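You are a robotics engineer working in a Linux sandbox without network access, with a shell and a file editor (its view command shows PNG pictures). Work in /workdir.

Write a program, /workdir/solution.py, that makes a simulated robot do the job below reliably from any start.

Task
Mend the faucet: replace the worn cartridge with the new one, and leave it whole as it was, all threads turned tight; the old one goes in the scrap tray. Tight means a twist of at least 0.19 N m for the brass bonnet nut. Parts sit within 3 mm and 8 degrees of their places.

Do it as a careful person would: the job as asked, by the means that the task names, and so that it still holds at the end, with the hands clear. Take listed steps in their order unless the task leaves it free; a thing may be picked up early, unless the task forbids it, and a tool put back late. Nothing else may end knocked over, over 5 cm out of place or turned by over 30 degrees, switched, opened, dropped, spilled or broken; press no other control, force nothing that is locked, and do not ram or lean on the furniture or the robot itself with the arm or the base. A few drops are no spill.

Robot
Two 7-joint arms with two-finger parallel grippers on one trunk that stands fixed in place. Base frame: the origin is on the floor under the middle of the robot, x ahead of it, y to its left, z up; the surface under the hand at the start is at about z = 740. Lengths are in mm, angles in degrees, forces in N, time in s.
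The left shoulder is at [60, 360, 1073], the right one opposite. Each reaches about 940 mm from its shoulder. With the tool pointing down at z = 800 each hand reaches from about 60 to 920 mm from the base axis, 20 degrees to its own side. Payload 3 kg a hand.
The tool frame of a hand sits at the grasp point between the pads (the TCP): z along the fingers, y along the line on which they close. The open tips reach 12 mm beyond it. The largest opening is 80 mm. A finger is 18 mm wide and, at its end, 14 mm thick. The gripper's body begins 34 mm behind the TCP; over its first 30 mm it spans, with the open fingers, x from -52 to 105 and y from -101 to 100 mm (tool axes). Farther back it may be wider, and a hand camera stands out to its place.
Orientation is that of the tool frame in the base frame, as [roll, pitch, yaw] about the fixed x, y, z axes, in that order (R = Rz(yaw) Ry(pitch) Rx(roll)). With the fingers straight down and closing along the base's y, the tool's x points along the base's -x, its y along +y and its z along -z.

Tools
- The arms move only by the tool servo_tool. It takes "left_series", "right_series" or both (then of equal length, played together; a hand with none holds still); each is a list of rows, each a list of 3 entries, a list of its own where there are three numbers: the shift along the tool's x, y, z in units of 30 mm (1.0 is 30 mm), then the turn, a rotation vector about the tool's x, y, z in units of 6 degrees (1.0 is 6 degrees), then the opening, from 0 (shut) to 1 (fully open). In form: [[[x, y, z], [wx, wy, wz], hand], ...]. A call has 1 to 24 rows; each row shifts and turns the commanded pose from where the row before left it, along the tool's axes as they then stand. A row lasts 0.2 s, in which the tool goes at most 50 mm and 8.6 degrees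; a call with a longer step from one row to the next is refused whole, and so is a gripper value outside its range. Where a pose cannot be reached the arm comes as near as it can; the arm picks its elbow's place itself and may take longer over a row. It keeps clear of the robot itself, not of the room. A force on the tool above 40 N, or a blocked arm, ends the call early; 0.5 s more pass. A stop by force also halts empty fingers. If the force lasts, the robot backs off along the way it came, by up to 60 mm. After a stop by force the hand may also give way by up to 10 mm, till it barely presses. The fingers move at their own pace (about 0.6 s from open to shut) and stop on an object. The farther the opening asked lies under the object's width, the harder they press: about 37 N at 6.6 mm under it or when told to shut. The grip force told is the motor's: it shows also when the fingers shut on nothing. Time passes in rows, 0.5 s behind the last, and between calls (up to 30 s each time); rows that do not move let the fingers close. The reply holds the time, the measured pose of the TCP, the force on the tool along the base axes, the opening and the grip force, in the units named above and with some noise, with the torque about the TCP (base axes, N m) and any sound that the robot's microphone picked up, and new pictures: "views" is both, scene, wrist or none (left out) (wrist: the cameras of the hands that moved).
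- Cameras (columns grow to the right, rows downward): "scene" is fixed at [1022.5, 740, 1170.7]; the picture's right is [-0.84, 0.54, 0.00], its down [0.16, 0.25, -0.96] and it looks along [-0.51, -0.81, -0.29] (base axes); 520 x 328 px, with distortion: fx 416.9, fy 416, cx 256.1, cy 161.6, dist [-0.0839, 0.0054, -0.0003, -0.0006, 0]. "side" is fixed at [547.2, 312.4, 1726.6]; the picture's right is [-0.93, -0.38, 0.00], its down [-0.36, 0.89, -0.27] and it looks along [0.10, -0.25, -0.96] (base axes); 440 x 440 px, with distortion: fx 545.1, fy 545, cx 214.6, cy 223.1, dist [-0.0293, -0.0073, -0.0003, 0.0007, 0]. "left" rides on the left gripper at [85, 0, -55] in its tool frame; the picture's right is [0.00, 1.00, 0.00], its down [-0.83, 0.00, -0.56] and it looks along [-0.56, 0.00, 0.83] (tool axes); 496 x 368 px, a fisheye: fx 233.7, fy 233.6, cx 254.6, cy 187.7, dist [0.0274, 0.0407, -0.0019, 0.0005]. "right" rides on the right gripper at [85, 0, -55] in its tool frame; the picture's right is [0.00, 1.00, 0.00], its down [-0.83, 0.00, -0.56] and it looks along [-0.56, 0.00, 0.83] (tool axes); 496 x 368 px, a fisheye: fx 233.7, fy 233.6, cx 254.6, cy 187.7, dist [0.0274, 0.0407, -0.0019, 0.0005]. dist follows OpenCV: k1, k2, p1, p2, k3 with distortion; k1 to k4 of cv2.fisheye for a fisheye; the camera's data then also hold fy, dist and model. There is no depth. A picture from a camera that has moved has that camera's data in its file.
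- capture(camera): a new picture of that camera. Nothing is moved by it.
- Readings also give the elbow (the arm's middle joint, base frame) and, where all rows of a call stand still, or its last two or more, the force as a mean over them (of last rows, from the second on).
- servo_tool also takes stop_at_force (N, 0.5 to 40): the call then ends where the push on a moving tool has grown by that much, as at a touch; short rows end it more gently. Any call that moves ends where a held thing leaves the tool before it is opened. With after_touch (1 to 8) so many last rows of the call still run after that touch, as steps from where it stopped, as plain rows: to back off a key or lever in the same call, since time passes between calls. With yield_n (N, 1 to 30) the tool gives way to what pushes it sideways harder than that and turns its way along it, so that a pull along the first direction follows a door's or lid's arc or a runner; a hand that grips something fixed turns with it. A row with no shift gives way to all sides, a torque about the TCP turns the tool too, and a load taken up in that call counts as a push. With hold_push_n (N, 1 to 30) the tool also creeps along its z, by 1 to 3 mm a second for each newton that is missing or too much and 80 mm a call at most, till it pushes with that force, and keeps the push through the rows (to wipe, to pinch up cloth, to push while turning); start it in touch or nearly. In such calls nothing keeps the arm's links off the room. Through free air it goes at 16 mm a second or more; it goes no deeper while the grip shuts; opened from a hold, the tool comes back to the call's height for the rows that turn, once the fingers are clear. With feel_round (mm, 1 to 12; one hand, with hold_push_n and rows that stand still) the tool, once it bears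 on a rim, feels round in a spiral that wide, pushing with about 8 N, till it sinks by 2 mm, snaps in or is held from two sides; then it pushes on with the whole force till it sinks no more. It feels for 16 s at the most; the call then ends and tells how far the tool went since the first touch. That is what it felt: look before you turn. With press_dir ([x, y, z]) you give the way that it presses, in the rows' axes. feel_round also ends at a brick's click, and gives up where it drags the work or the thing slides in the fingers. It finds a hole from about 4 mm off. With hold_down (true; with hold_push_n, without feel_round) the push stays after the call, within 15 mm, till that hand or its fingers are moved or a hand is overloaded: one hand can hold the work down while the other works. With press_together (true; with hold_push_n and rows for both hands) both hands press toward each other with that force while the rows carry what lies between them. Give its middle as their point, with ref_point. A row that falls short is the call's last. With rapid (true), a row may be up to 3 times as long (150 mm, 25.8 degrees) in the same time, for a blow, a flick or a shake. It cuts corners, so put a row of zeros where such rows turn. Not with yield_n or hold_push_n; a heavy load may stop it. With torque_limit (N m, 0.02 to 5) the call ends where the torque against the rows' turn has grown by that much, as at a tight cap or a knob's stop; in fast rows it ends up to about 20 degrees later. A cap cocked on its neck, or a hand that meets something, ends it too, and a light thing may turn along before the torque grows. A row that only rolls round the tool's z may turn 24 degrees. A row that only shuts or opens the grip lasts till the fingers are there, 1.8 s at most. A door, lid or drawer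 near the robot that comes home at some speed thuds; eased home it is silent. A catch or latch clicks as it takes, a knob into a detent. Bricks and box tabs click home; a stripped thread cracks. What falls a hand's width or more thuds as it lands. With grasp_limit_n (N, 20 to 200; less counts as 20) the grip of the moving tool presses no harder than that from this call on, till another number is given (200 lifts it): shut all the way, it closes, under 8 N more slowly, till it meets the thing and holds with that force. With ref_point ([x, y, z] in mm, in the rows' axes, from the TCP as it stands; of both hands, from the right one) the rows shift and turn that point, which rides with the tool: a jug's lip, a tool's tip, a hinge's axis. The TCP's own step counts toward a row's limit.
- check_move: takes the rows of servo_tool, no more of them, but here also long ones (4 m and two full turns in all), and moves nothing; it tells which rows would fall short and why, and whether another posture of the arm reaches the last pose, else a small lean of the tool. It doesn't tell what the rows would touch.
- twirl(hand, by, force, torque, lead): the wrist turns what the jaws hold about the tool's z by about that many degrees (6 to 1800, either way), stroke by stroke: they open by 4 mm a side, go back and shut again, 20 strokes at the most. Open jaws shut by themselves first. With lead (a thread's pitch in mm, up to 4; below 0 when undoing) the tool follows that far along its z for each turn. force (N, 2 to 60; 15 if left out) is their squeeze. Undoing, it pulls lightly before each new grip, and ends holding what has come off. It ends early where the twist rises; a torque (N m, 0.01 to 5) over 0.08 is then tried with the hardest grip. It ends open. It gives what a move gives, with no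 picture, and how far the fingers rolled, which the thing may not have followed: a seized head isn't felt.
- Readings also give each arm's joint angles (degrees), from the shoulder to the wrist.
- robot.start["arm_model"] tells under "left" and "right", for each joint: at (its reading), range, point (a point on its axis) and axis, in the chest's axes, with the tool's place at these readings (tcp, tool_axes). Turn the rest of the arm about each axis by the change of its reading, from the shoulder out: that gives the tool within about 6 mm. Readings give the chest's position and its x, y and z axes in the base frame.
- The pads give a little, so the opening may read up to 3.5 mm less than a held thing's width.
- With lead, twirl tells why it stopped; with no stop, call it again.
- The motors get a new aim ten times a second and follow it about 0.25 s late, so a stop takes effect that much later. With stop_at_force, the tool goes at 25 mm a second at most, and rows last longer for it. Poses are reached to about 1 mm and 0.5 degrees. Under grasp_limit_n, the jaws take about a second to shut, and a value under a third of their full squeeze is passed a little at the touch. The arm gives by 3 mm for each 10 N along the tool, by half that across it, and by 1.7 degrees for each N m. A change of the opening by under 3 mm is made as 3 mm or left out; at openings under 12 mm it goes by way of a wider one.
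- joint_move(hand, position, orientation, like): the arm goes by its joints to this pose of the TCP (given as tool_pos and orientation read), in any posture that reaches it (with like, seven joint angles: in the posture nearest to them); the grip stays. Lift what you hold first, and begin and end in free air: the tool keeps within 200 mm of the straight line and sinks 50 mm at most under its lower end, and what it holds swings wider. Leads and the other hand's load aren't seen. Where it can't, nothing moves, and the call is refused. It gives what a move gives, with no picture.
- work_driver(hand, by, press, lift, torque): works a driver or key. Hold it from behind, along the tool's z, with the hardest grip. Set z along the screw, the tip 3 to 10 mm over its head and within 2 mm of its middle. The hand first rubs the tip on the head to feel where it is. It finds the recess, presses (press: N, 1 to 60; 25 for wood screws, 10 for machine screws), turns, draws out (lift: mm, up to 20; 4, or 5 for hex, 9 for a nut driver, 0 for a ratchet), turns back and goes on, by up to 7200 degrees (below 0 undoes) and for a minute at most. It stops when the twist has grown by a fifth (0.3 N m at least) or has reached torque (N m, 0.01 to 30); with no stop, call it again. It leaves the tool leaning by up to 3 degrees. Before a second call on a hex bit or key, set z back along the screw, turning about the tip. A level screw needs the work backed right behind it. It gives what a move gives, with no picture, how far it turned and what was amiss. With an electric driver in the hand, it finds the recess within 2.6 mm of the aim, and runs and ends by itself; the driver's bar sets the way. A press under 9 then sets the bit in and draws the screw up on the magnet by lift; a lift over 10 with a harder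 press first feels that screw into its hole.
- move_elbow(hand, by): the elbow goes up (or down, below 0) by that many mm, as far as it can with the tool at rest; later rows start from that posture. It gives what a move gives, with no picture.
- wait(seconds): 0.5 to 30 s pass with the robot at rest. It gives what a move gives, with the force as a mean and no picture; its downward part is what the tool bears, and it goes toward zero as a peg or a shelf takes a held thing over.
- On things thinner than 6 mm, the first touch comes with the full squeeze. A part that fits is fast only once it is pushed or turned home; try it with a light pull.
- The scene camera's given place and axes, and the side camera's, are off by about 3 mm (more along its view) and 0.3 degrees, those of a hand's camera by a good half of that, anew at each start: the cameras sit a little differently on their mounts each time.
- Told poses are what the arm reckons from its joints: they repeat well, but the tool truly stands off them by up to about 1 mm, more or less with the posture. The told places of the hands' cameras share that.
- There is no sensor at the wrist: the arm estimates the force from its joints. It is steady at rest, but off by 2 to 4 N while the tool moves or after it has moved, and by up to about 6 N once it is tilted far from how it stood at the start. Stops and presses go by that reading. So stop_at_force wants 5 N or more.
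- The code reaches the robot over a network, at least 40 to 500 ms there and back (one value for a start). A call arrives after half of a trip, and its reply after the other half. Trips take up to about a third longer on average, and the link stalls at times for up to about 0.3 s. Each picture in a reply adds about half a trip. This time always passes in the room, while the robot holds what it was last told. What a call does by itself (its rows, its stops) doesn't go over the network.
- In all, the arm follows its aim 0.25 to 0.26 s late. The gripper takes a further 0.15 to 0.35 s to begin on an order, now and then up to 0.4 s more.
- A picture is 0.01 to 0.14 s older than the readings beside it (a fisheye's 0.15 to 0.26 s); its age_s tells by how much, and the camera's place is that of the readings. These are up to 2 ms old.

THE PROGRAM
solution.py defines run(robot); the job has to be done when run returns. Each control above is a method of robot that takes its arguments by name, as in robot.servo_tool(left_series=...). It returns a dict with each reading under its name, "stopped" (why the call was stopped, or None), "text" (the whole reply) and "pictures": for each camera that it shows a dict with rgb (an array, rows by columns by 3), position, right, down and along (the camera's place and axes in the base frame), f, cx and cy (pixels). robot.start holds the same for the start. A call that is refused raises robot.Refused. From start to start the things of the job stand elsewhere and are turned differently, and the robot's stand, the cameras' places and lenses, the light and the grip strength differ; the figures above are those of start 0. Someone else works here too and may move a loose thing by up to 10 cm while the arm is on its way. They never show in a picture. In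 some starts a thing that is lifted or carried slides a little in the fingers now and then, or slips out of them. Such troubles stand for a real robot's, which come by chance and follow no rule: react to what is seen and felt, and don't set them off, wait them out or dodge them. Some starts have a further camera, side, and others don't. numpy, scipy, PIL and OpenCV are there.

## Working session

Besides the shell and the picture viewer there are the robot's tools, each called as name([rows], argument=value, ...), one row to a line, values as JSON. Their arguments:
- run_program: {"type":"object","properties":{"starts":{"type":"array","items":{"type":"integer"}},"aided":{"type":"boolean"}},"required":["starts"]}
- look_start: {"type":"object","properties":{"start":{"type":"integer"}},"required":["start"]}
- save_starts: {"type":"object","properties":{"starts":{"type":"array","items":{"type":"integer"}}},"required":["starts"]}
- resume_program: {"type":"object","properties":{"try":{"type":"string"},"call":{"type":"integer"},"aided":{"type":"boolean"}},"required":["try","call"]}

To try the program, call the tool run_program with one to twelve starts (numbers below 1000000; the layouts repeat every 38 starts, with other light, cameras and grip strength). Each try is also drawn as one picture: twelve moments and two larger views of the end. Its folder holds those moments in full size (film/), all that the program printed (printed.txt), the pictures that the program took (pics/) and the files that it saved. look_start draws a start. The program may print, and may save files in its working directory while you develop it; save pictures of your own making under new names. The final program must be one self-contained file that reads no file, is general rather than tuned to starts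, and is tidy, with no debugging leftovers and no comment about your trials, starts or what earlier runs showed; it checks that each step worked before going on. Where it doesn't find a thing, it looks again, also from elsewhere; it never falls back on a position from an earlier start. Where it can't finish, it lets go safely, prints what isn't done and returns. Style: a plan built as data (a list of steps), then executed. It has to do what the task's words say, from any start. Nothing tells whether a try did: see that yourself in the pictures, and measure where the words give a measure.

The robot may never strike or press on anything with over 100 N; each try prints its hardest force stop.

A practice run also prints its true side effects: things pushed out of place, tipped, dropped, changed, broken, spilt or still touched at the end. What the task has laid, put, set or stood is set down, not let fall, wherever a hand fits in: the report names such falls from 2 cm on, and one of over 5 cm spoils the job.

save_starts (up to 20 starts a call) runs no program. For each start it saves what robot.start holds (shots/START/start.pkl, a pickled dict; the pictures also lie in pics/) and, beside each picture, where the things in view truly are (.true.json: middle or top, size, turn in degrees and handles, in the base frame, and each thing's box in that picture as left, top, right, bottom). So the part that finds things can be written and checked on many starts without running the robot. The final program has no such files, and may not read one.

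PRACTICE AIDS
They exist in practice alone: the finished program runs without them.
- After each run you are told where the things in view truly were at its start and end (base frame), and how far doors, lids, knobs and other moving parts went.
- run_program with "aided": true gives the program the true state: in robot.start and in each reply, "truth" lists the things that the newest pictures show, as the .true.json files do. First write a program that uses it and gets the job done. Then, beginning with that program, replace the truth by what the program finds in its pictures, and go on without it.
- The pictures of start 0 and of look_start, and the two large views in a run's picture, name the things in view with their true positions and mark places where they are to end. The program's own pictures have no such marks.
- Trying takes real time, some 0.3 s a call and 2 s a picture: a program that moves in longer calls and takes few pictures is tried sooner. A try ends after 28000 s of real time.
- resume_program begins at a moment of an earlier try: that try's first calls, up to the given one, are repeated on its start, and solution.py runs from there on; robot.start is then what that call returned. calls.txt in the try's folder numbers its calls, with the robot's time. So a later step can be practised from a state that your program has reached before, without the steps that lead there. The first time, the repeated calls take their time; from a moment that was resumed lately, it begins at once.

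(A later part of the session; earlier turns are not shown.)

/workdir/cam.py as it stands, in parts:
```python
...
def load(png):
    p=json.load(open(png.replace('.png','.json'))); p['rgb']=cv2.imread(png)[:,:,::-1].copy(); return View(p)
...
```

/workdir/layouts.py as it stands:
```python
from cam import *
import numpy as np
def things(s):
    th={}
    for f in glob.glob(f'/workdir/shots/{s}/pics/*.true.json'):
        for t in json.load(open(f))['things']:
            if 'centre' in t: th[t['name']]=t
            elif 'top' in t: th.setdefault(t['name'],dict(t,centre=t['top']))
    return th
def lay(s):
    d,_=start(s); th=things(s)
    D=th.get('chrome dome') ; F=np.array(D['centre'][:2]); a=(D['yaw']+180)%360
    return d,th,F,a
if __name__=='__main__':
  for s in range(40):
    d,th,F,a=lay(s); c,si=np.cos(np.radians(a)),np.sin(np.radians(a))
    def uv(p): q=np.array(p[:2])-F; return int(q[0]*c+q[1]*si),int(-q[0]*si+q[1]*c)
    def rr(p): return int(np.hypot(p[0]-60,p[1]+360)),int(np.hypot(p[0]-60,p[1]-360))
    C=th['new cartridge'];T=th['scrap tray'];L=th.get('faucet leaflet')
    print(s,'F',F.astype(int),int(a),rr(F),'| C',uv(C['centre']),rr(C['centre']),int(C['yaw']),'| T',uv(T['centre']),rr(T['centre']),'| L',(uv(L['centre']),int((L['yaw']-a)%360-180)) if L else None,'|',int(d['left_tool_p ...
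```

```bash
cd /workdir; sed -n 730,1130p dev/core.py
```

```text
        quick = GUARD_Z + (self.hold.part.grip if self.hold else 12)
        if self.arm.pos[2] > quick + 5:
            self.go(self.along_fingers(max(quick, z), pose))
        for _ in range(2):
            if z >= quick or not self.feel_down(self.along_fingers(z, pose)):
                return
        raise Mishap("something is in the way of the hand")

    def look_from(self, pos, turn):
        pos = self.arm.nearest_reachable(pos, 2 if pos[2] < HIGH_Z else 20)
        self.go(pos, self.arm.mid_heading(pos) + turn, 0.0, rest=2)
        return self.arm.look()

    def sweep(self, turns):
        """The wrist turns in the order that begins nearest to where the wrist is."""
        now = self.arm.heading - self.arm.mid_heading(self.arm.pos)
        return turns if abs(turns[0] - now) < abs(turns[-1] - now) else turns[::-1]

    def hover(self, choose):
        """Goes over the pose that choose gives, and chooses anew if things have been moved."""
        self.rise()
        for _ in range(5):
            pose = choose()
            self.go(self.along_fingers(TRAVEL_Z, pose), *pose[1:], rest=1)
            picture = self.arm.look()
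            if not self.bench.follow(picture):
                return pose, picture
        raise Mishap("the things on the bench keep moving")

    # finding

    def choose_arm(self, effort):
        """Makes the arm with the least effort the working one, and takes the other out of the way."""
        self.arm, idle = sorted(self.arms, key=effort)
        idle.move(at_height(idle.pos, max(idle.pos[2], 1100)))
        idle.move(at_height(idle.shoulder + [340, 0, 0], 1120), idle.mid_heading(idle.shoulder + [1, 0, 0]))
        self.go(at_height(self.arm.pos, max(self.arm.pos[2], HIGH_Z)))

    def survey(self):
        centre = rough_tray(self.start_pictures)
        self.choose_arm(lambda arm: span(centre - arm.shoulder) + 30 * arm.sign)
        for shift in [np.zeros(3), *circle(150, 0, 4)]:
            pictures = [self.look_from(at_height(centre + shift, HIGH_Z), turn) for turn in self.sweep((-120, 0, 120))]
            score, faucet = find_faucet(pictures, centre + shift)
            if score > 0.06:
                break
        else:
            raise Mishap("the faucet is not to be seen")
        tray = find_tray(pictures, centre, 200)[1]
        self.choose_arm(lambda arm: max(span(faucet.foot - arm.shoulder) + 60, span(tray.foot - arm.shoulder)))
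        close = [self.look_from(at_height(faucet.foot, HIGH_Z), self.sweep((-130, 130))[0])]
        close += [self.look_from(at_height(faucet.foot, TRAVEL_Z), turn) for turn in self.sweep(range(-130, 131, 52))]
        faucet, self.arm.mount = measure_faucet(close, faucet)
        self.bench = Bench(self.arm, faucet, tray, pictures + close)
        self.missing = {NEW}
        self.spot(NEW, close)

    def spot(self, part, pictures):
        """Looks for a missing part all over these pictures."""
        bench = self.bench
        feet = np.concatenate([bench.ground(part, bench.faucet.foot, 330, 2.0),
                               (bench.seat(part).foot + np.arange(0, 60, 1.0)[:, None] * UP)])
        score, foot = max((find_standing(picture, part, feet) for picture in pictures), key=lambda top: top[0])
        if score > SURE:
            bench.places[part] = Place(foot, None if part.jaw_step > 15 else 0.0)
            self.missing.discard(part)

    def search(self, part):
        """Looks for a missing part from over the faucet, then from higher up and all round."""
        centre = self.bench.faucet.foot
        self.rise()
        for pos in [at_height(centre, TRAVEL_Z), at_height(centre, HIGH_Z), *(centre + circle(160, HIGH_Z, 4))]:
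            for turn in self.sweep((-120, 0, 120)):
                self.spot(part, [self.look_from(pos, turn)])
                if part not in self.missing:
                    self.go(at_height(centre, self.arm.pos[2]))
                    return
        self.go(at_height(centre, HIGH_Z))
        raise Mishap(f"the {part.name} is not to be seen")

    def lose(self, part, why):
        self.bench.places.pop(part, None)
        self.missing.add(part)
        raise Mishap(f"the {part.name} {why}")

    def confirm(self, part, picture, half=8):
        """Checks in the picture that the part is at its place, and notes exactly where."""
        place = self.bench.places[part]
        score, foot = find_standing(picture, part, grid(place.foot, half, 0.7))
        if score < FOUND or span(foot - place.foot) > half + 1:
            self.lose(part, "is not where it should be")
        if not self.bench.on_faucet(part):
            self.bench.places[part] = Place(foot, place.yaw)
        return foot

    def read_yaw(self, part):
        """Finds out from above which way the lever or a cartridge is turned."""
        self.rise()
        read, places = dot_scores if part is LEVER else rib_scores, self.bench.places
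        for _ in range(3):
            foot, scores = places[part].foot, 0
            for turn in self.sweep((-110, 0, 110)):
                picture = self.look_from(at_height(foot, TRAVEL_Z), turn)
                self.bench.follow(picture)
                scores = scores + read(picture, self.confirm(part, picture), np.eye(3))
            if span(places[part].foot - foot) < 10:
                break
        places[part] = places[part]._replace(yaw=peak_yaw(scores))

    def inspect(self, picture):
        """Measures how the held part sits in the jaws."""
        part, (tcp, axes) = self.hold.part, self.arm.measured()
        score, offset, pitch = find_held(picture, self.hold, tcp, axes)
        if score < FOUND:
            raise Mishap(f"the {part.name} sits askew in the jaws")
        part_axes = axes * [-1, 1, -1] @ upright_axes(0.0, -pitch)
        dots = dot_scores(picture, tcp + part_axes @ offset, part_axes) if part is LEVER else 0
        self.hold = Hold(part, offset, pitch, peak_yaw(dots) - self.arm.heading if np.any(dots) else self.hold.yaw)

    # handling

    def grip(self, part):
        """Shuts the jaws on the part at whose place the hand is."""
        self.arm.set_jaws(0)
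        if not self.jaws_hold(part):
            self.arm.set_jaws(jaw_opening(part))
            self.lose(part, "did not come between the jaws")
        yaw = self.bench.places.pop(part).yaw - self.arm.heading
        self.hold = Hold(part, -part.grip * UP, self.arm.lean, part.jaw_step * np.round(yaw / part.jaw_step)
                         if part.jaw_step == 90 else yaw)

    def release(self, foot=None):
        """Opens the jaws on the held part, which stands on that foot or else on the faucet."""
        foot = at_height(self.bench.faucet.foot, self.held_foot()[2]) if foot is None else foot
        hold, self.hold = self.hold, None
        self.bench.places[hold.part] = Place(foot, self.arm.heading + hold.yaw)
        self.arm.set_jaws(hold.part.width + 16)

    def held_foot(self):
        tcp, axes = self.arm.measured()
        return tcp + axes * [-1, 1, -1] @ upright_axes(0.0, -self.hold.pitch) @ self.hold.offset

    def reach_into_faucet(self, part, heading):
        """Brings the open jaws round a part that is on the faucet."""
        arm, foot = self.arm, self.bench.places[part].foot
        self.rise()
        arm.opening = jaw_opening(part)
        self.go(at_height(foot, TRAVEL_Z), heading, 0.0)
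        self.come_down((foot, heading, 0.0), foot[2] + part.grip + 6)
        self.go(foot + part.grip * UP)

    def take_from_faucet(self, part):
        arm, (foot, yaw) = self.arm, self.bench.places[part]
        turns = arm.wrist_turn(foot, yaw + np.arange(0.0, 360.0, part.jaw_step))
        self.reach_into_faucet(part, arm.mid_heading(foot) + turns[np.abs(turns).argmin()])
        self.grip(part)
        self.go(arm.pos + 14 * UP, step=1.5, loaded=True)

    def take_from_bench(self, part):
        arm, bench = self.arm, self.bench

        def choose():
            if bench.places[part].yaw is None:
                self.read_yaw(part)
            return bench.grasp_pose(part)

        arm.opening = jaw_opening(part)
        for _ in range(4):
            (tcp, heading, lean), _ = self.hover(choose)
            self.come_down((tcp, heading, lean), bench.places[part].foot[2] + part.height + 26)
            if not bench.follow(arm.look()):
                break
        else:
            raise Mishap("the things on the bench keep moving")
        pose = at_height(bench.places[part].foot, tcp[2]), heading, lean
        bench.failed.append(heading)
        self.go(self.along_fingers(arm.pos[2], pose))
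        self.come_down(pose, tcp[2])
        self.grip(part)
        bench.failed.clear()

    def take(self, part):
        """Has the part in the jaws, clear of the bench."""
        if self.hold and self.hold.part is not part:
            self.set_down(self.bench.parking_pose)
        if not self.hold:
            if self.bench.places[part].yaw is None and self.bench.on_faucet(part):
                self.read_yaw(part)
            (self.take_from_faucet if self.bench.on_faucet(part) else self.take_from_bench)(part)
        self.rise()

    def set_down(self, choose):
        """Stands the held part where choose says, and checks that it stays there."""
        part = self.hold.part
        for _ in range(3):
            before = self.hold
            pose, picture = self.hover(lambda: choose(self.hold))
            self.inspect(picture)
            if abs(self.hold.pitch - before.pitch) < 3 and np.linalg.norm(self.hold.offset - before.offset) < 3:
                break
        self.come_down(pose, pose[0][2] + 6)
        if not self.feel_down(self.along_fingers(pose[0][2] - 9, pose), step=2.0):
            self.bench.room[span(self.bench.spots - pose[0]) < 50] = 0
            raise Mishap(f"nothing bears the {part.name} there")
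        foot = self.held_foot()
        self.release(at_height(foot, TRAY_Z if inside(foot, self.bench.tray, TRAY_HALF) else BENCH_Z))
        self.go(self.along_fingers(self.arm.pos[2] + 50), rest=1)
        self.confirm(part, self.arm.look(), 12)

    def bring_to_faucet(self, part):
        """Holds the part upright over the faucet, turned as it has to go in."""
        arm, faucet = self.arm, self.bench.faucet
        for _ in range(6):
            self.take(part)
            turn = arm.wrist_turn(faucet.foot, faucet.yaw - self.hold.yaw)
            if part.jaw_step == 15:
                turn = np.clip(turn, -WRIST_PLAY, WRIST_PLAY)
            heading = arm.mid_heading(faucet.foot) + turn
            tcp = faucet.foot - upright_axes(heading) @ self.hold.offset
            spare = arm.spare_reach(at_height(tcp, part.seat + part.grip), tool_axes(heading, self.hold.pitch))
            if abs(turn) > WRIST_PLAY + 5 or abs(self.hold.pitch) > 9 or spare < -1:
                self.set_down(self.bench.parking_pose)
                continue
            self.go(at_height(tcp, TRAVEL_Z), heading, self.hold.pitch, rest=1)
            self.inspect(arm.look())
            skew = wrap(faucet.yaw - self.hold.yaw - heading) * (part.jaw_step > 15)
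            if abs(skew) < 8 and abs(self.hold.pitch - arm.lean) < 3:
                self.go(None, heading + skew, self.hold.pitch)
                return
        raise Mishap(f"the {part.name} does not stay straight in the jaws")

    def lower_onto_faucet(self, part):
        """Lowers the part till it rests near its seat, feeling round where it catches."""
        arm = self.arm
        self.bring_to_faucet(part)

        def tcp_for(foot_z):
            return at_height(self.bench.faucet.foot, foot_z) - upright_axes(arm.heading) @ self.hold.offset

        self.feel_down(tcp_for(part.entry + 4))
        for width in (3, 5):
            self.go(tcp_for(part.entry + 3))
            self.feel_down(tcp_for(part.seat - 6), step=2.5)
            if self.held_foot()[2] > part.seat + part.slack:
                arm.feel_round(8, width)
                self.feel_down(at_height(arm.pos, tcp_for(part.seat - 6)[2]), step=2.5)
            if self.held_foot()[2] < part.seat + part.slack:
                return
            self.go(at_height(arm.pos, tcp_for(part.entry + 6)[2]), step=5.0)
        if part.jaw_step > 15:
            self.set_down(self.bench.parking_pose)
            self.bench.places[part] = self.bench.places[part]._replace(yaw=None)
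        raise Mishap(f"the {part.name} does not go onto the faucet")

    def check_seated(self, part):
        """Lets go of the part on the faucet, and checks from above that it sits in its seat."""
        if self.hold:
            self.release()
        self.bench.places[part] = Place(self.bench.seat(part).foot, self.bench.places[part].yaw)
        self.go(at_height(self.arm.pos, min(self.arm.pos[2] + 50, TRAVEL_Z)), rest=1)
        self.confirm(part, self.arm.look(), 2.5)

    # the steps

    def recover(self):
        """Notes a part that has left the jaws, and finds whatever is missing."""
        if self.hold and not self.jaws_hold(self.hold.part):
            self.missing.add(self.hold.part)
            self.hold = None
            self.arm.set_jaws(80)
        for part in list(self.missing):
            self.search(part)

    def lay_aside(self, part):
        if self.hold or self.bench.on_faucet(part):
            self.take(part)
            self.set_down(self.bench.parking_pose)

    def scrap(self, part):
        if not self.bench.in_tray(part):
            self.take(part)
            self.set_down(self.bench.tray_pose)

    def fit(self, part):
        self.lower_onto_faucet(part)
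        if part.push:
            self.go(self.arm.pos - (part.slack + part.push / 2) * UP, step=1.2, loaded=True, stop_at_force=part.push)
        self.check_seated(part)

    def regrip(self, part, heading):
        """Turns the open jaws round the nut to that heading, and takes it again."""
        tcp = self.bench.places[part].foot + part.grip * UP
        self.go(tcp + 2 * UP, heading, turn=22)
        self.go(tcp)
        self.grip(part)

    def unscrew(self, part):
        """Turns the nut back stroke by stroke, till a light pull lifts it."""
        arm = self.arm
        if self.hold or not self.bench.on_faucet(part):
            return
        middle = arm.mid_heading(self.bench.faucet.foot)
        self.reach_into_faucet(part, middle - 125)
        self.grip(part)
        for _ in range(10):
            self.go(arm.pos + 1.5 * UP, loaded=True)
            self.go(None, middle + 125, turn=16, loaded=True, torque_limit=1.0)
            height = arm.reading("tool_pos")[2]
            self.go(arm.pos + 4.5 * UP, step=1.5, rest=1, loaded=True)
            if arm.reading("tool_pos")[2] > height + 2.5:
                return
            self.go(arm.pos - 5 * UP, loaded=True)
            self.release()
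            self.regrip(part, middle - 125)
        raise Mishap("the nut does not come off")

    def ease_tight(self, last_heading):
        """Turns on in small steps for as long as the nut resists; tells whether it got to the full twist."""
        twists = []
        while self.arm.heading > last_heading and (len(twists) < 3 or np.mean(twists[-4:]) > FREE_TWIST):
            self.go(None, self.arm.heading - 1.5, rest=1, loaded=True)
            twists.append(self.arm.twist())
            if sum(twists[-3:]) / 3 > FULL_TWIST or twists[-1] > 2 * FULL_TWIST:
                return True
        return False

    def tighten(self, part):
        """Screws the nut down stroke by stroke, till letting go shows that it took enough twist."""
        arm = self.arm
        middle = arm.mid_heading(self.bench.faucet.foot)
        self.reach_into_faucet(part, middle + 125)
        self.grip(part)
        for _ in range(10):
            self.go(arm.pos - 1.5 * UP, loaded=True)
            full = False
            while arm.heading > middle - 120 and not full:
                resisted = self.go(None, max(arm.heading - 130, middle - 125), turn=5.5, loaded=True, torque_limit=0.2)
                full = resisted and self.ease_tight(middle - WRIST_PLAY)
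            twist = arm.twist()
            self.release()
            if full and twist - arm.twist() > TIGHT:
                return self.check_seated(part)
            self.regrip(part, middle + 125)
        raise Mishap("the nut does not get tight")

    def put_on(self, part):
        self.lower_onto_faucet(part)
        self.release()

    def withdraw(self):
        self.rise()
        self.go(self.arm.nearest_reachable(at_height(self.arm.pos, HIGH_Z), 30))

    def let_go_safely(self):
        if self.hold and self.jaws_hold(self.hold.part):
            self.set_down(self.bench.parking_pose)
        self.hold = None
        if self.bench:
            self.withdraw()


PLAN = [
    ("find the faucet, the tray and the new cartridge", Job.survey),
    ("take off the lever", Job.lay_aside, LEVER),
    ("take off the dome", Job.lay_aside, DOME),
    ("unscrew the nut", Job.unscrew, NUT),
    ("take off the nut", Job.lay_aside, NUT),
    ("take off the ring", Job.lay_aside, RING),
    ("put the worn cartridge in the tray", Job.scrap, WORN),
    ("push in the new cartridge", Job.fit, NEW),
    ("put the ring back", Job.fit, RING),
    ("put the nut back", Job.put_on, NUT),
    ("tighten the nut", Job.tighten, NUT),
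    ("push the dome back on", Job.fit, DOME),
    ("push the lever back on", Job.fit, LEVER),
    ("take the hand away", Job.withdraw),
]


def run(robot):
    job = Job(robot)
    for index, (words, step, *parts) in enumerate(PLAN):
        for _ in range(4):
            try:
                job.recover()
                step(job, *parts)
                break
            except (Mishap, robot.Refused) as mishap:
                print(f"While trying to {words}: {mishap}.")
        else:
            try:
                job.let_go_safely()
            except (Mishap, robot.Refused) as mishap:
                print(f"While letting go: {mishap}.")
            print("Not done:", "; ".join(words for words, *_ in PLAN[index:]) + ".")
            return
    print("The faucet is mended.")
```

```bash
cd /workdir; cat dev/wrap.py dev/dropper.py dev/an.py dev/ed.py dev/plan.py tr.sh; cat solution.py; ls runs | tail -30
```

```text
"""Development wrapper: records calls and traces the core."""
import sys,pickle,time,traceback,functools,copy,glob
sys.path.insert(0,'/workdir/dev')
import numpy as np, core
np.set_printoptions(precision=2,suppress=True,linewidth=220)
LOG={'calls':[],'trace':[],'snaps':[]}; T=open('trace.txt','w') if __name__!='__main__' else None
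def short(x):
    if isinstance(x,core.Part): return x.name
    if isinstance(x,core.Hold): return f'Hold({x.part.name},{x.offset},p{x.pitch:.1f},y{x.yaw:.1f})'
    if isinstance(x,core.Picture): return f'pic{getattr(x,"n","")}'
    if isinstance(x,(core.Job,core.Bench,core.Arm)) or callable(x): return ''
    if isinstance(x,np.ndarray): return str(x) if x.size<7 else f'arr{x.shape}'
    if isinstance(x,(float,np.floating)): return f'{x:.2f}'
    if isinstance(x,(tuple,list)): return '('+', '.join(map(short,x))+')'
    return str(x)
def note(s): T.write(f'[{len(LOG["calls"])}] {s}\n'); T.flush()
class Proxy:
    def __init__(s,robot): s.r=robot; s.Refused=robot.Refused; s.start=robot.start; LOG['start']=robot.start
    def __getattr__(s,name):
        f=getattr(s.r,name)
        def call(**k):
            try: rep=f(**k)
            except s.r.Refused as e: LOG['calls'].append((name,k,{'refused':str(e)})); note(f'REFUSED {e}'); raise
            slim={a:b for a,b in rep.items() if a!='pictures'}; slim['pictures']={c:{a:b for a,b in p.items() if a!='rgb'} for c,p in rep.get('pictures',{}).items()}
            LOG['calls'].append((name,k,slim))
            if name=='servo_tool':
                side='left' if 'left_series' in k else 'right'; g=lambda n:rep[f'{side}_{n}']
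                extra=[l for l in rep['text'].split('\n') if not l.startswith(('left','right','chest','time_s','stopped','truth'))]
                note(f"   mv{len(k[side+'_series'])} t{rep['time_s']} {g('tool_pos')} {g('orientation')} F{g('wrist_force')} Tz{g('torque')[2]} g{g('finger_gap')} { {a:b for a,b in k.items() if 'series' not in a} or ''} {'STOP '+rep['stopped'].replace('the force on the tool changed by as much as was asked','force').replace('the torque grew by the amount asked; the commanded pose is now the measured one','torque').replace('; the commanded pose now lies on the row'+chr(39)+'s line, as far along as the tool got','')[:200] if rep['stopped'] else ''} {extra or ''}{[(t['yaw'],t['centre'][2]) for t in rep.get('truth') or [] if 'nut' in t['name']] if 'job' in LOG and LOG['job'].hold and LOG['job'].hold.part is core.NUT else ''}")
            return rep
        return call
def traced(owner,name,before=False):
    if not hasattr(owner,name): return
    f=getattr(owner,name)
    @functools.wraps(f)
    def g(*a,**k):
        if before: note(f'> {name} {short(a)}')
        t=time.process_time(); r=f(*a,**k); dt=time.process_time()-t
        if not before: note(f'{name} {short(a)} -> {short(r)}'+(f' {dt:.1f}s' if dt>0.5 else '')); LOG['trace'].append((len(LOG['calls']),name,[getattr(x,'n',x) if isinstance(x,core.Picture) else x for x in a if isinstance(x,(core.Part,core.Hold,core.Picture))],r))
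        return r
    setattr(owner,name,g)
def snapshot(job,words):
    if not job.bench: return
    key=lambda d:{(k.name if isinstance(k,core.Part) else k):v for k,v in d.items()}
    bench={k:v for k,v in vars(job.bench).items() if k!='arm'}; bench['places']=key(bench['places'])
    arm={k:v for k,v in vars(job.arm).items() if k not in('robot',)}; arm['reply']={k:v for k,v in arm['reply'].items() if k!='pictures'}
    LOG['snaps'].append((len(LOG['calls']),words,copy.deepcopy(dict(bench=bench,arm=arm,hold=job.hold and (job.hold.part.name,*job.hold[1:]),missing=[p.name for p in job.missing]))))
def restore(robot,run,call):
    L=pickle.load(open(glob.glob(f'/workdir/runs/{run}/log.pkl')[0],'rb')); n,words,S=[s for s in L['snaps'] if s[0]==call][0]
    LOG['calls']+=L['calls'][:call]; LOG['base']=(run,call)
    P={p.name:p for p in vars(core).values() if isinstance(p,core.Part)}
    arm=core.Arm.__new__(core.Arm); vars(arm).update(S['arm'],robot=robot)
    bench=core.Bench.__new__(core.Bench); vars(bench).update(S['bench'],arm=arm); bench.places={P[k]:v for k,v in bench.places.items()}; vars(bench).setdefault('failed',[])
    return dict(arm=arm,bench=bench,hold=S['hold'] and core.Hold(P[S['hold'][0]],*S['hold'][1:]),missing={P[k] for k in S['missing']}),words
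def install():
    look=core.Arm.look
    def look2(self): p=look(self); p.n=len(LOG['calls']); LOG.setdefault('mount',{})[p.n]=(self.side,self.mount.copy(),self.measured()); LOG['calls'][-1][2]['pictures'][self.side]['position']=p.told[0]; return p
    core.Arm.look=look2
    for n in ('find_standing','find_held','find_tray','find_faucet','measure_faucet','find_leaflet','peak_yaw','find_lying'): traced(core,n)
    for n in ('best_pose','follow'): traced(core.Bench,n)
    for n in ('take','set_down','grip','release','search','read_yaw','lower_onto_faucet','check_seated','stand_up'): traced(core.Job,n,True)
    ins=core.Job.inspect
    def ins2(self,*a): r=ins(self,*a); note(short(self.hold)); return r
    core.Job.inspect=ins2
    def pr(*a): s=' '.join(map(str,a)); note('PRINT '+s); print(f'[{len(LOG["calls"])}]',s[:200])
    core.print=pr
def run(robot,steps=None,extra=None,resume=None):
    install(); proxy=Proxy(robot); first=0; init=core.Job.__init__
    if resume:
        state,words=restore(proxy,*resume); first=[w for w,*_ in core.PLAN].index(words)
        def init(self,r): vars(self).update(state)
    def init2(self,r): init(self,r); LOG['job']=self
    core.Job.__init__=init2
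    def mark(words,step):
        def g(job,*a): note('STEP '+words); snapshot(job,words); return step(job,*a)
        return g
    core.PLAN[:]=[(w,mark(w,s),*p) for w,s,*p in core.PLAN[first:steps]+(extra or [])]
    try: core.run(proxy)
    except Exception: note(traceback.format_exc()); print(traceback.format_exc()[-600:])
    finally:
        j=LOG.pop('job',None)
        if j and j.bench: LOG['bench']={k:v for k,v in vars(j.bench).items() if k!='arm'}; LOG['side']=j.arm.side
        pickle.dump(LOG,open('log.pkl','wb'))
import sys; sys.path.insert(0,'/workdir/dev')
import wrap, core, numpy as np
from core import *
NAMES={'lever':'faucet lever','dome':'chrome dome','nut':'brass bonnet nut','ring':'limit ring','new cartridge':'new cartridge','worn cartridge':'worn cartridge'}
def truth(job,part):
    for t in job.arm.reply.get('truth') or []:
        if t['name']==NAMES[part.name] and 'centre' in t: return t
def rng(job): return np.random.default_rng(int(abs(job.bench.faucet.foot[0]*1e4+job.bench.faucet.yaw*1e3))+len(wrap.LOG['calls']))
def drop(job,part):
    if part is NUT: job.unscrew(part)
    job.take(part); R=rng(job)
    tcp,h,l=job.bench.parking_pose(job.hold); tcp=tcp+0.15*(job.bench.faucet.foot-tcp)
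    lean=R.choice([0,-40,-65,-65]); arm=job.arm
    h=bearing(tcp-arm.shoulder)-arm.sign*R.uniform(90,130) if lean else h
    z=900 if lean else 935
    job.go(at_height(tcp,935),h,0.); job.go(at_height(tcp,z),h,float(lean)); job.hold=None; arm.set_jaws(80)
    job.go(at_height(tcp,935),h,0.); arm.look(); t=truth(job,part); wrap.note(f'DROP {part.name} lean {lean} at {tcp} -> {t}')
    if t: job.bench.room[span(job.bench.spots-np.array(t['centre']))<60]=0; job.bench.room=np.minimum(job.bench.room,span(job.bench.spots-np.array(t['centre']))-30); job.fallen=getattr(job,'fallen',{})|{part:t}
def photos(job):
    c=job.bench.faucet.foot
    for turn in job.sweep((-120,0,120)): job.look_from(at_height(c,HIGH_Z),turn)
    for part,t in job.fallen.items():
        if t['centre'][2]<700: continue
        wrap.note('PHOTO '+part.name)
        for turn in job.sweep((-110,0,110)): job.look_from(at_height(np.array(t['centre'])+rng(job).normal(0,8,3),TRAVEL_Z),turn)
def probe(job):
    arm=job.arm; job.rise(); b=job.bench
    i=np.argmax(np.minimum(b.room,70)+np.minimum(np.min([span(b.spots-p.foot) for p in b.places.values()],0),200)/2-span(b.spots-arm.shoulder)/20); s=b.spots[i]; arm.set_jaws(50)
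    wrap.note(f'spot {s} room {b.room[i]}')
    h=bearing(s-arm.shoulder)-arm.sign*100
    job.go(at_height(s,935),h,0.); job.go(at_height(s,810))
    for lean in (30,38,46,-50,-58,-66,-74):
        job.go(at_height(s,810),h,float(lean)); job.feel_down(at_height(s,745),step=2.5); wrap.note(f'PROBE {lean} {arm.reading("tool_pos")[2]-740} {arm.reading("joint angles")} {arm.reply["stopped"]}'); job.go(at_height(s,810))
    job.go(None,h,0.); job.rise()
import sys,pickle,glob,os,cv2,numpy as np
sys.path.insert(0,'/workdir'); sys.path.insert(0,'/workdir/dev')
import core
from core import *
from mont import mont
np.set_printoptions(precision=2,suppress=True,linewidth=200)
NAMES={'lever':'faucet lever','dome':'chrome dome','nut':'brass bonnet nut','ring':'limit ring','new cartridge':'new cartridge','worn cartridge':'worn cartridge'}
PARTS={p.name:p for p in (LEVER,DOME,NUT,RING,NEW,WORN)}
class Run:
    def __init__(s,d):
        s.d=d if os.path.isdir(d) else glob.glob(f'/workdir/runs/{d}')[0]; s.L=pickle.load(open(s.d+'/log.pkl','rb')); s.name=os.path.basename(s.d); s.start=int(s.name.split('start')[1])
    def pic(s,n,final=True):
        side,mount,tool=s.L['mount'][n]; data=dict(s.L['calls'][n-1][2]['pictures'][side]); data['rgb']=cv2.imread(s.file(n))[:,:,::-1].copy()
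        if final and side==s.L.get('side'): mount=s.L['mount'][max(s.L['mount'])][1]
        p=Picture(data,mount); p.tool=tool; p.n=n; return p
    def file(s,n):
        fs=sorted((f for f in glob.glob(s.d+'/pics/*.png') if int(os.path.basename(f).split('_')[0])>0),key=lambda f:int(os.path.basename(f).split('_')[0])); ns=sorted(s.L['mount'])
        return fs[len(fs)-len(ns)+ns.index(n)]
    def truth(s,n,name):
        for t in s.L['calls'][n-1][2].get('truth') or []:
            if t['name']==NAMES.get(name,name) and 'centre' in t: return t
    def trace(s,name): return [(n,a,r) for n,k,a,r in s.L['trace'] if k==name]
def runs(*pats): return [Run(d) for p in pats for d in sorted(glob.glob(f'/workdir/runs/{p}_start*'),key=lambda d:int(d.split('start')[-1])) if os.path.exists(d+'/log.pkl')]
def crop(p,pts,size=300,col=None,margin=1.3):
    uv=p.project(pts); lo=uv.min(0); hi=uv.max(0); cc=(lo+hi)/2; z=size/(hi-lo).max()/margin
    im=cv2.warpAffine(p.rgb[:,:,::-1],np.float32([[z,0,size/2-z*cc[0]],[0,z,size/2-z*cc[1]]]),(size,size),flags=cv2.INTER_CUBIC); im=np.clip(im*1.3,0,255).astype(np.uint8)
    for i,q in enumerate((uv-cc)*z+size/2): cv2.circle(im,tuple(np.round(q).astype(int)),1,(0,255,0) if col is None else col[i],-1)
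    return im
def held_points(p,part,off,pitch):
    tcp,axes=p.tool; A=axes*[-1,1,-1]@upright_axes(0.,-pitch); foot=tcp+A@off
    return foot,A,foot+outline(part)[0]@(A*[-1,-1,1]).T
class Ed:
    def __init__(s,f='/workdir/dev/core.py'): s.f=f; s.s=open(f).read()
    def rep(s,a,b,cnt=1):
        assert s.s.count(a)==cnt,(a,s.s.count(a))
        s.s=s.s.replace(a,b)
    def between(s,a,b,new):
        assert s.s.count(a)==1,(a,s.s.count(a))
        i=s.s.index(a); j=s.s.index(b,i+1); s.s=s.s[:i]+new+s.s[j:]
    def save(s): compile(s.s,s.f,'exec'); open(s.f,'w').write(s.s)
from dev.an import *
import copy
def state(r,words):
    n,w,S=[s for s in r.L['snaps'] if s[1].startswith(words)][0]; S=copy.deepcopy(S)
    arm=Arm.__new__(Arm); vars(arm).update(S['arm']); b=Bench.__new__(Bench); vars(b).update(S['bench'],arm=arm); b.places={PARTS[k]:v for k,v in b.places.items()}
    return b
def draw(b,poses=(),size=800,half=400):
    im=np.zeros((size,size,3),np.uint8); c=b.faucet.foot; k=size/2/half
    px=lambda p:(int(size/2-(p[1]-c[1])*k),int(size/2-(p[0]-c[0])*k))
    for s,r in zip(b.spots,b.room): cv2.circle(im,px(s),int(6*k),(0,int(min(r*3,200)),0) if r>0 else (40,40,40),-1)
    for p in b.obstacles(None): cv2.circle(im,px(p),2,(255,255,255),-1)
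    for tcp,h,l in poses:
        A=tool_axes(h,l); box=np.array([[-52,-101,-34],[105,-101,-34],[105,101,-34],[-52,101,-34]])@A.T+tcp
        cv2.polylines(im,[np.array([px(p) for p in box])],True,(0,255,255)); cv2.circle(im,px(tcp),5,(0,0,255),-1)
    if b.leaflet:
        p,n=b.leaflet; w=np.cross(n,UP); cv2.line(im,px(p-w*300),px(p+w*300),(255,100,0))
    return im
#!/bin/bash
# tr.sh run from to
awk -v a=$2 -v b=$3 '{n=substr($1,2)+0} n>=a && n<=b' /workdir/runs/$1/trace.txt | grep -v "find_tray\|follow (, pic[0-9]*) -> False" | grep -v "${4:-find_standing (pic[0-9]*, [a-z ]*, arr(13, 13, 3)) -> (0\.[4-9]}" | sed 's/, arr([0-9, ]*)//g; s/stop_at_force/saf/; s/stopped in row/row/; s/(right hand)//; s/(left hand)//; s/torque_limit/tl/' | cut -c1-200
import sys; sys.path.insert(0,'/workdir/dev')
import wrap,dropper
from core import *
def run(robot): wrap.run(robot,steps=1,extra=[('drop',dropper.drop,p) for p in (NEW,LEVER,DOME,NUT,RING,WORN)]+[('photos',dropper.photos)])
028_start1
029_start10
029_start13
029_start17
029_start19
029_start2
029_start31
030_start10
031_start11
031_start12
031_start14
031_start15
031_start16
031_start3
031_start4
031_start5
031_start6
031_start7
031_start8
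031_start9
032_start0
032_start1
032_start12
032_start20
032_start21
032_start22
032_start24
032_start33
032_start5
032_start9
```

```bash
cd /workdir; sed -i 's/^import wrap, core, numpy as np/import wrap as W, core, numpy as np/; s/wrap\.LOG/W.LOG/g; s/wrap\.note/W.note/g' dev/dropper.py
cat > solution.py <<'E'
import sys; sys.path.insert(0,'/workdir/dev')
import wrap as W, dropper, core as C
def run(robot): W.run(robot,steps=1,extra=[('probe',dropper.probe)]+[('drop',dropper.drop,p) for p in (C.NEW,C.LEVER,C.DOME,C.NUT,C.RING,C.WORN)]+[('photos',dropper.photos)])
E
python -c "import solution" ; rm -f trace.txt; python layouts.py | head -50
```

```text
0 F [619 -60] 45 (634, 699) | C (-92, 140) (516, 551) 97 | T (103, 128) (712, 598) | L ((137, -188), 1) | 1040 1094
1 F [ 780 -105] 90 (763, 857) | C (22, 105) (674, 757) 163 | T (165, 46) (794, 737) | L None | 1075 1045
2 F [654  46] 45 (719, 671) | C (-127, -78) (616, 723) -120 | T (102, 81) (811, 636) | L None | 1063 1122
3 F [619  11] 45 (670, 659) | C (-103, -72) (590, 716) -143 | T (155, 83) (814, 636) | L ((50, -292), -9) | 1047 1078
4 F [ 780 -105] 90 (763, 857) | C (161, 42) (795, 743) 92 | T (26, 145) (640, 722) | L None | 1073 1108
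5 F [619 -60] 45 (634, 699) | C (-84, 173) (523, 519) 56 | T (158, 98) (770, 646) | L ((103, -311), 11) | 1077 1092
6 F [619 -60] 45 (634, 699) | C (-56, 145) (552, 548) 50 | T (74, 158) (682, 561) | L ((99, -249), 15) | 1059 1120
7 F [ 495 -530] 0 (467, 990) | C (-103, 44) (355, 908) -120 | T (73, 126) (509, 917) | L None | 1127 1133
8 F [ 689 -131] 45 (669, 797) | C (-175, -9) (521, 805) -135 | T (21, 113) (650, 688) | L None | 1057 1038
9 F [619 -60] 45 (634, 699) | C (-48, 105) (564, 588) -27 | T (197, 59) (814, 698) | L None | 1063 1090
10 F [654 -95] 45 (650, 748) | C (-107, 48) (532, 693) 86 | T (183, -8) (827, 801) | L None | 1140 1073
11 F [495 -80] 0 (517, 618) | C (-29, 115) (566, 520) 142 | T (192, 28) (698, 750) | L ((170, -205), -1) | 1143 1040
12 F [ 689 -131] 45 (669, 797) | C (-21, 108) (610, 687) 156 | T (135, 120) (760, 711) | L None | 1066 1133
13 F [ 689 -131] 45 (669, 797) | C (32, -77) (733, 879) 99 | T (211, 88) (840, 768) | L None | 1099 1098
14 F [619 -60] 45 (634, 699) | C (-3, 78) (612, 621) -37 | T (116, 129) (726, 602) | L ((83, -199), 9) | 1092 1122
15 F [ 689 -131] 45 (669, 797) | C (0, -121) (729, 918) -51 | T (210, 60) (847, 793) | L None | 1122 1055
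16 F [583 -25] 45 (621, 649) | C (-118, 13) (503, 628) 22 | T (-108, 124) (497, 517) | L ((155, -302), -14) | 1042 1064
17 F [780  -5] 90 (802, 807) | C (-105, 90) (677, 786) -105 | T (95, 116) (753, 661) | L None | 1065 1106
18 F [689  11] 45 (730, 719) | C (-159, 151) (548, 541) 62 | T (177, 160) (884, 650) | L None | 1058 1144
19 F [619  11] 45 (670, 659) | C (183, -24) (855, 744) 154 | T (143, 99) (801, 615) | L ((62, -256), 6) | 1071 1068
20 F [ 780 -105] 90 (763, 857) | C (116, 30) (783, 773) 42 | T (121, 142) (690, 672) | L None | 1088 1144
21 F [ 689 -131] 45 (669, 797) | C (-152, 79) (497, 714) -38 | T (85, 119) (711, 696) | L None | 1045 1074
22 F [583 -25] 45 (621, 649) | C (-106, 74) (503, 567) 11 | T (183, 115) (790, 596) | L None | 1102 1045
23 F [619  11] 45 (670, 659) | C (-79, 115) (578, 530) -24 | T (129, 154) (787, 560) | L ((103, -222), 6) | 1120 1049
24 F [619  11] 45 (670, 659) | C (-62, -74) (629, 721) 8 | T (74, 126) (731, 561) | L None | 1120 1088
25 F [583 -25] 45 (621, 649) | C (37, 133) (644, 526) 173 | T (154, 49) (765, 643) | L ((77, -262), -5) | 1086 1092
26 F [619  11] 45 (670, 659) | C (-89, -82) (607, 727) 94 | T (162, 72) (822, 649) | L None | 1099 1116
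27 F [689 -60] 45 (696, 756) | C (-142, -92) (608, 834) 28 | T (51, 115) (718, 657) | L None | 1088 1128
28 F [689 -60] 45 (696, 756) | C (-127, 64) (555, 677) 48 | T (205, 68) (878, 760) | L None | 1108 1066
29 F [654 -95] 45 (650, 748) | C (15, 161) (627, 591) 151 | T (144, 86) (766, 698) | L ((97, -254), -15) | 1135 1108
30 F [619 -60] 45 (634, 699) | C (-92, 9) (543, 683) 130 | T (125, 73) (741, 658) | L ((54, -208), 3) | 1113 1059
31 F [654 -95] 45 (650, 748) | C (137, 96) (757, 686) 124 | T (210, 6) (848, 797) | L None | 1039 1044
32 F [654 -95] 45 (650, 748) | C (-134, -11) (532, 753) -175 | T (110, 132) (724, 643) | L None | 1050 1127
33 F [619 -60] 45 (634, 699) | C (156, 94) (768, 650) -134 | T (24, 157) (632, 548) | L None | 1146 1046
34 F [ 689 -131] 45 (669, 797) | C (-83, 140) (542, 652) 21 | T (144, 145) (763, 690) | L None | 1084 1056
35 F [ 689 -131] 45 (669, 797) | C (-55, 86) (585, 706) 14 | T (138, 120) (762, 712) | L None | 1114 1073
36 F [654 -95] 45 (650, 748) | C (-97, -36) (576, 778) 151 | T (17, 132) (633, 620) | L ((104, -253), -16) | 1043 1046
37 F [619 -60] 45 (634, 699) | C (-38, 77) (578, 617) -64 | T (104, 110) (715, 616) | L None | 1117 1057
38 F [619 -60] 45 (634, 699) | C (-92, 140) (516, 551) 97 | T (103, 128) (712, 598) | L None | 1118 1107
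39 F [ 780 -105] 90 (763, 857) | C (22, 105) (674, 757) 163 | T (165, 46) (794, 737) | L None | 1140 1067
```

run_program(starts=[1], aided=true)

```text
start 1: the program ran to its end; ended at 56 s after 40 calls; force stops 0; side effects: none; picture: runs/033_start1/film.png
truly, at the start (base frame, mm): new cartridge middle [675.0, -82.0, 777.0], turned 163.0 degrees; faucet lever middle [780.0, -70.0, 879.0], turned -90.0 degrees; chrome dome middle [780.0, -105.0, 834.0], turned -90.0 degrees; scrap tray top [734.0, 60.0, 744.0], turned -58.0 degrees; blue liner tile middle [650.0, 204.0, 748.0], turned 0.0 degrees; green tile middle [614.0, 267.0, 745.0], turned -90.0 degrees; patterned tile middle [693.0, 267.0, 745.0], turned 90.0 degrees; scrap tray middle [734.0, 60.0, 752.0], turned -58.0 degrees; green tile middle [614.0, 346.0, 745.0], turned -90.0 degrees; blue liner tile middle [785.0, 204.0, 748.0], turned 0.0 degrees; patterned tile middle [693.0, 346.0, 745.0], turned -90.0 degrees; long white tile middle [798.0, 267.0, 745.0], turned 0.0 degrees; long white tile middle [798.0, 346.0, 745.0], turned 0.0 degrees
truly, at the end (base frame, mm): new cartridge middle [675.0, -82.0, 777.0], turned 163.0 degrees; faucet lever middle [780.0, -70.0, 879.0], turned -90.0 degrees; chrome dome middle [780.0, -105.0, 834.0], turned -90.0 degrees; scrap tray top [734.0, 60.0, 744.0], turned -58.0 degrees; scrap tray middle [734.0, 60.0, 752.0], turned -58.0 degrees; faucet leaflet middle [1082.0, -47.0, 873.0], turned -104.0 degrees; blue liner tile middle [785.0, 204.0, 748.0], turned 0.0 degrees; blue liner tile middle [650.0, 204.0, 748.0], turned 0.0 degrees; long white tile middle [798.0, 267.0, 745.0], turned 0.0 degrees; patterned tile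 middle [693.0, 267.0, 745.0], turned 90.0 degrees; green tile middle [614.0, 346.0, 745.0], turned -90.0 degrees; green tile middle [614.0, 267.0, 745.0], turned -90.0 degrees
[30] While trying to probe: row 1 steps farther than a row can; nothing moved.
[33] While trying to probe: row 1 steps farther than a row can; nothing moved.
[36] While trying to probe: row 1 steps farther than a row can; nothing moved.
[39] While trying to probe: row 1 steps farther than a row can; nothing moved.
[40] Not done: probe; drop; drop; drop; drop; drop; drop; photos.
```

```bash
cd /workdir; ./tr.sh 033_start1 22 40; python - <<'E'
import pickle
L=pickle.load(open('runs/033_start1/log.pkl','rb'))
for n in (27,28,29): print(L['calls'][n][2].get('text','')[:1200]); print()
E
```

```text
[23]    mv9 t38.0 [778.1, -103.9, 934.7] [179.9, 0.0, 166.5] F[0.2, -1.0, -0.6] Tz0.25 g80.1   
[25]    mv9 t41.0 [778.1, -103.7, 935.0] [179.7, -0.1, 114.8] F[-0.5, -1.5, 0.5] Tz0.2 g80.1   
[26] measure_faucet ((pic14, pic16, pic18, pic20, pic22, pic24, pic26), ([ 778.  -103.5    0. ], 90.00)) -> (([ 780.16 -106.26    0.  ], 89.93), [ 2.49 -0.12 -5.55  0.23  0.02  0.04]) 0.6s
[26] find_leaflet ((pic5, pic7, pic9, pic14, pic16, pic18, pic20, pic22, pic24, pic26), [ 780.16 -106.26    0.  ]) -> ([1010.52  -61.92  800.41], [-0.83  0.2   0.52]) 0.6s
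[26] find_standing (pic14, new cartridge) -> (0.60, [676.27 -81.27 740.  ])
[26] find_standing (pic16, new cartridge) -> (0.19, [663.33 205.84 740.  ])
[26] find_standing (pic18, new cartridge) -> (0.17, [641.98 191.27 740.  ])
[26] find_standing (pic20, new cartridge) -> (0.63, [675.66 -81.28 740.  ])
[26] find_standing (pic22, new cartridge) -> (0.78, [675.66 -81.28 740.  ])
[26] find_standing (pic24, new cartridge) -> (0.88, [675.7  -81.49 740.  ])
[26] find_standing (pic26, new cartridge) -> (0.76, [675.48 -81.81 740.  ])
[26] STEP probe
[27]    mv1 t44.5 [778.0, -103.6, 935.0] [179.7, -0.1, 114.4] F[-0.2, -1.0, 1.3] Tz0.22 g50.1   
[27] spot [900.16  61.74 740.  ] room 78.0
[28]    mv24 t46.6 [806.3, -62.9, 934.3] [-179.8, -0.1, 162.7] F[0.1, -1.5, 0.4] Tz0.09 g50.1   
[29]    mv2 t47.8 [810.0, -78.3, 934.4] [-179.7, -0.1, 177.4] F[-0.4, 0.0, -0.5] Tz0.13 g50.1   
[30] REFUSED row 1 steps farther than a row can; nothing moved
[30] PRINT While trying to probe: row 1 steps farther than a row can; nothing moved.
[30] STEP probe
[31]    mv4 t49.2 [809.3, -78.2, 965.4] [-179.8, 0.1, 177.4] F[0.1, 0.0, 0.1] Tz-0.05 g50.1   
[32]    mv1 t50.2 [809.3, -78.2, 965.8] [-179.8, 0.1, 177.4] F[0.2, 0.1, -0.2] Tz-0.08 g50.1   
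[32] spot [900.16  61.74 740.  ] room 78.0
[33] REFUSED row 1 steps farther than a row can; nothing moved
[33] PRINT While trying to probe: row 1 steps farther than a row can; nothing moved.
[33] STEP probe
[34]    mv1 t51.4 [809.3, -78.2, 965.7] [-179.8, 0.1, 177.4] F[0.2, -0.1, 0.0] Tz-0.04 g50.1   
[34] spot [900.16  61.74 740.  ] room 78.0
[35]    mv1 t52.4 [809.3, -78.2, 965.7] [-179.8, 0.1, 177.4] F[0.0, 0.0, 0.0] Tz-0.04 g50.1   
[36] REFUSED row 1 steps farther than a row can; nothing moved
[36] PRINT While trying to probe: row 1 steps farther than a row can; nothing moved.
[36] STEP probe
[37]    mv4 t53.7 [808.0, -78.8, 975.7] [-179.8, 0.1, 177.4] F[0.7, -0.1, -0.1] Tz0.05 g50.1   
[38]    mv1 t54.7 [808.0, -78.8, 975.6] [-179.8, 0.1, 177.4] F[0.8, -0.4, -0.1] Tz0.06 g50.1   
[38] spot [900.16  61.74 740.  ] room 78.0
[39] REFUSED row 1 steps farther than a row can; nothing moved
[39] PRINT While trying to probe: row 1 steps farther than a row can; nothing moved.
[40]    mv7 t55.9 [807.3, -77.7, 976.8] [-179.8, 0.2, 177.4] F[0.4, -0.9, -0.2] Tz0.01 g50.1   
[40] PRINT Not done: probe; drop; drop; drop; drop; drop; drop; photos.Traceback (most recent call last):
  File "<stdin>", line 2, in <module>
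ModuleNotFoundError: No module named 'core'
```

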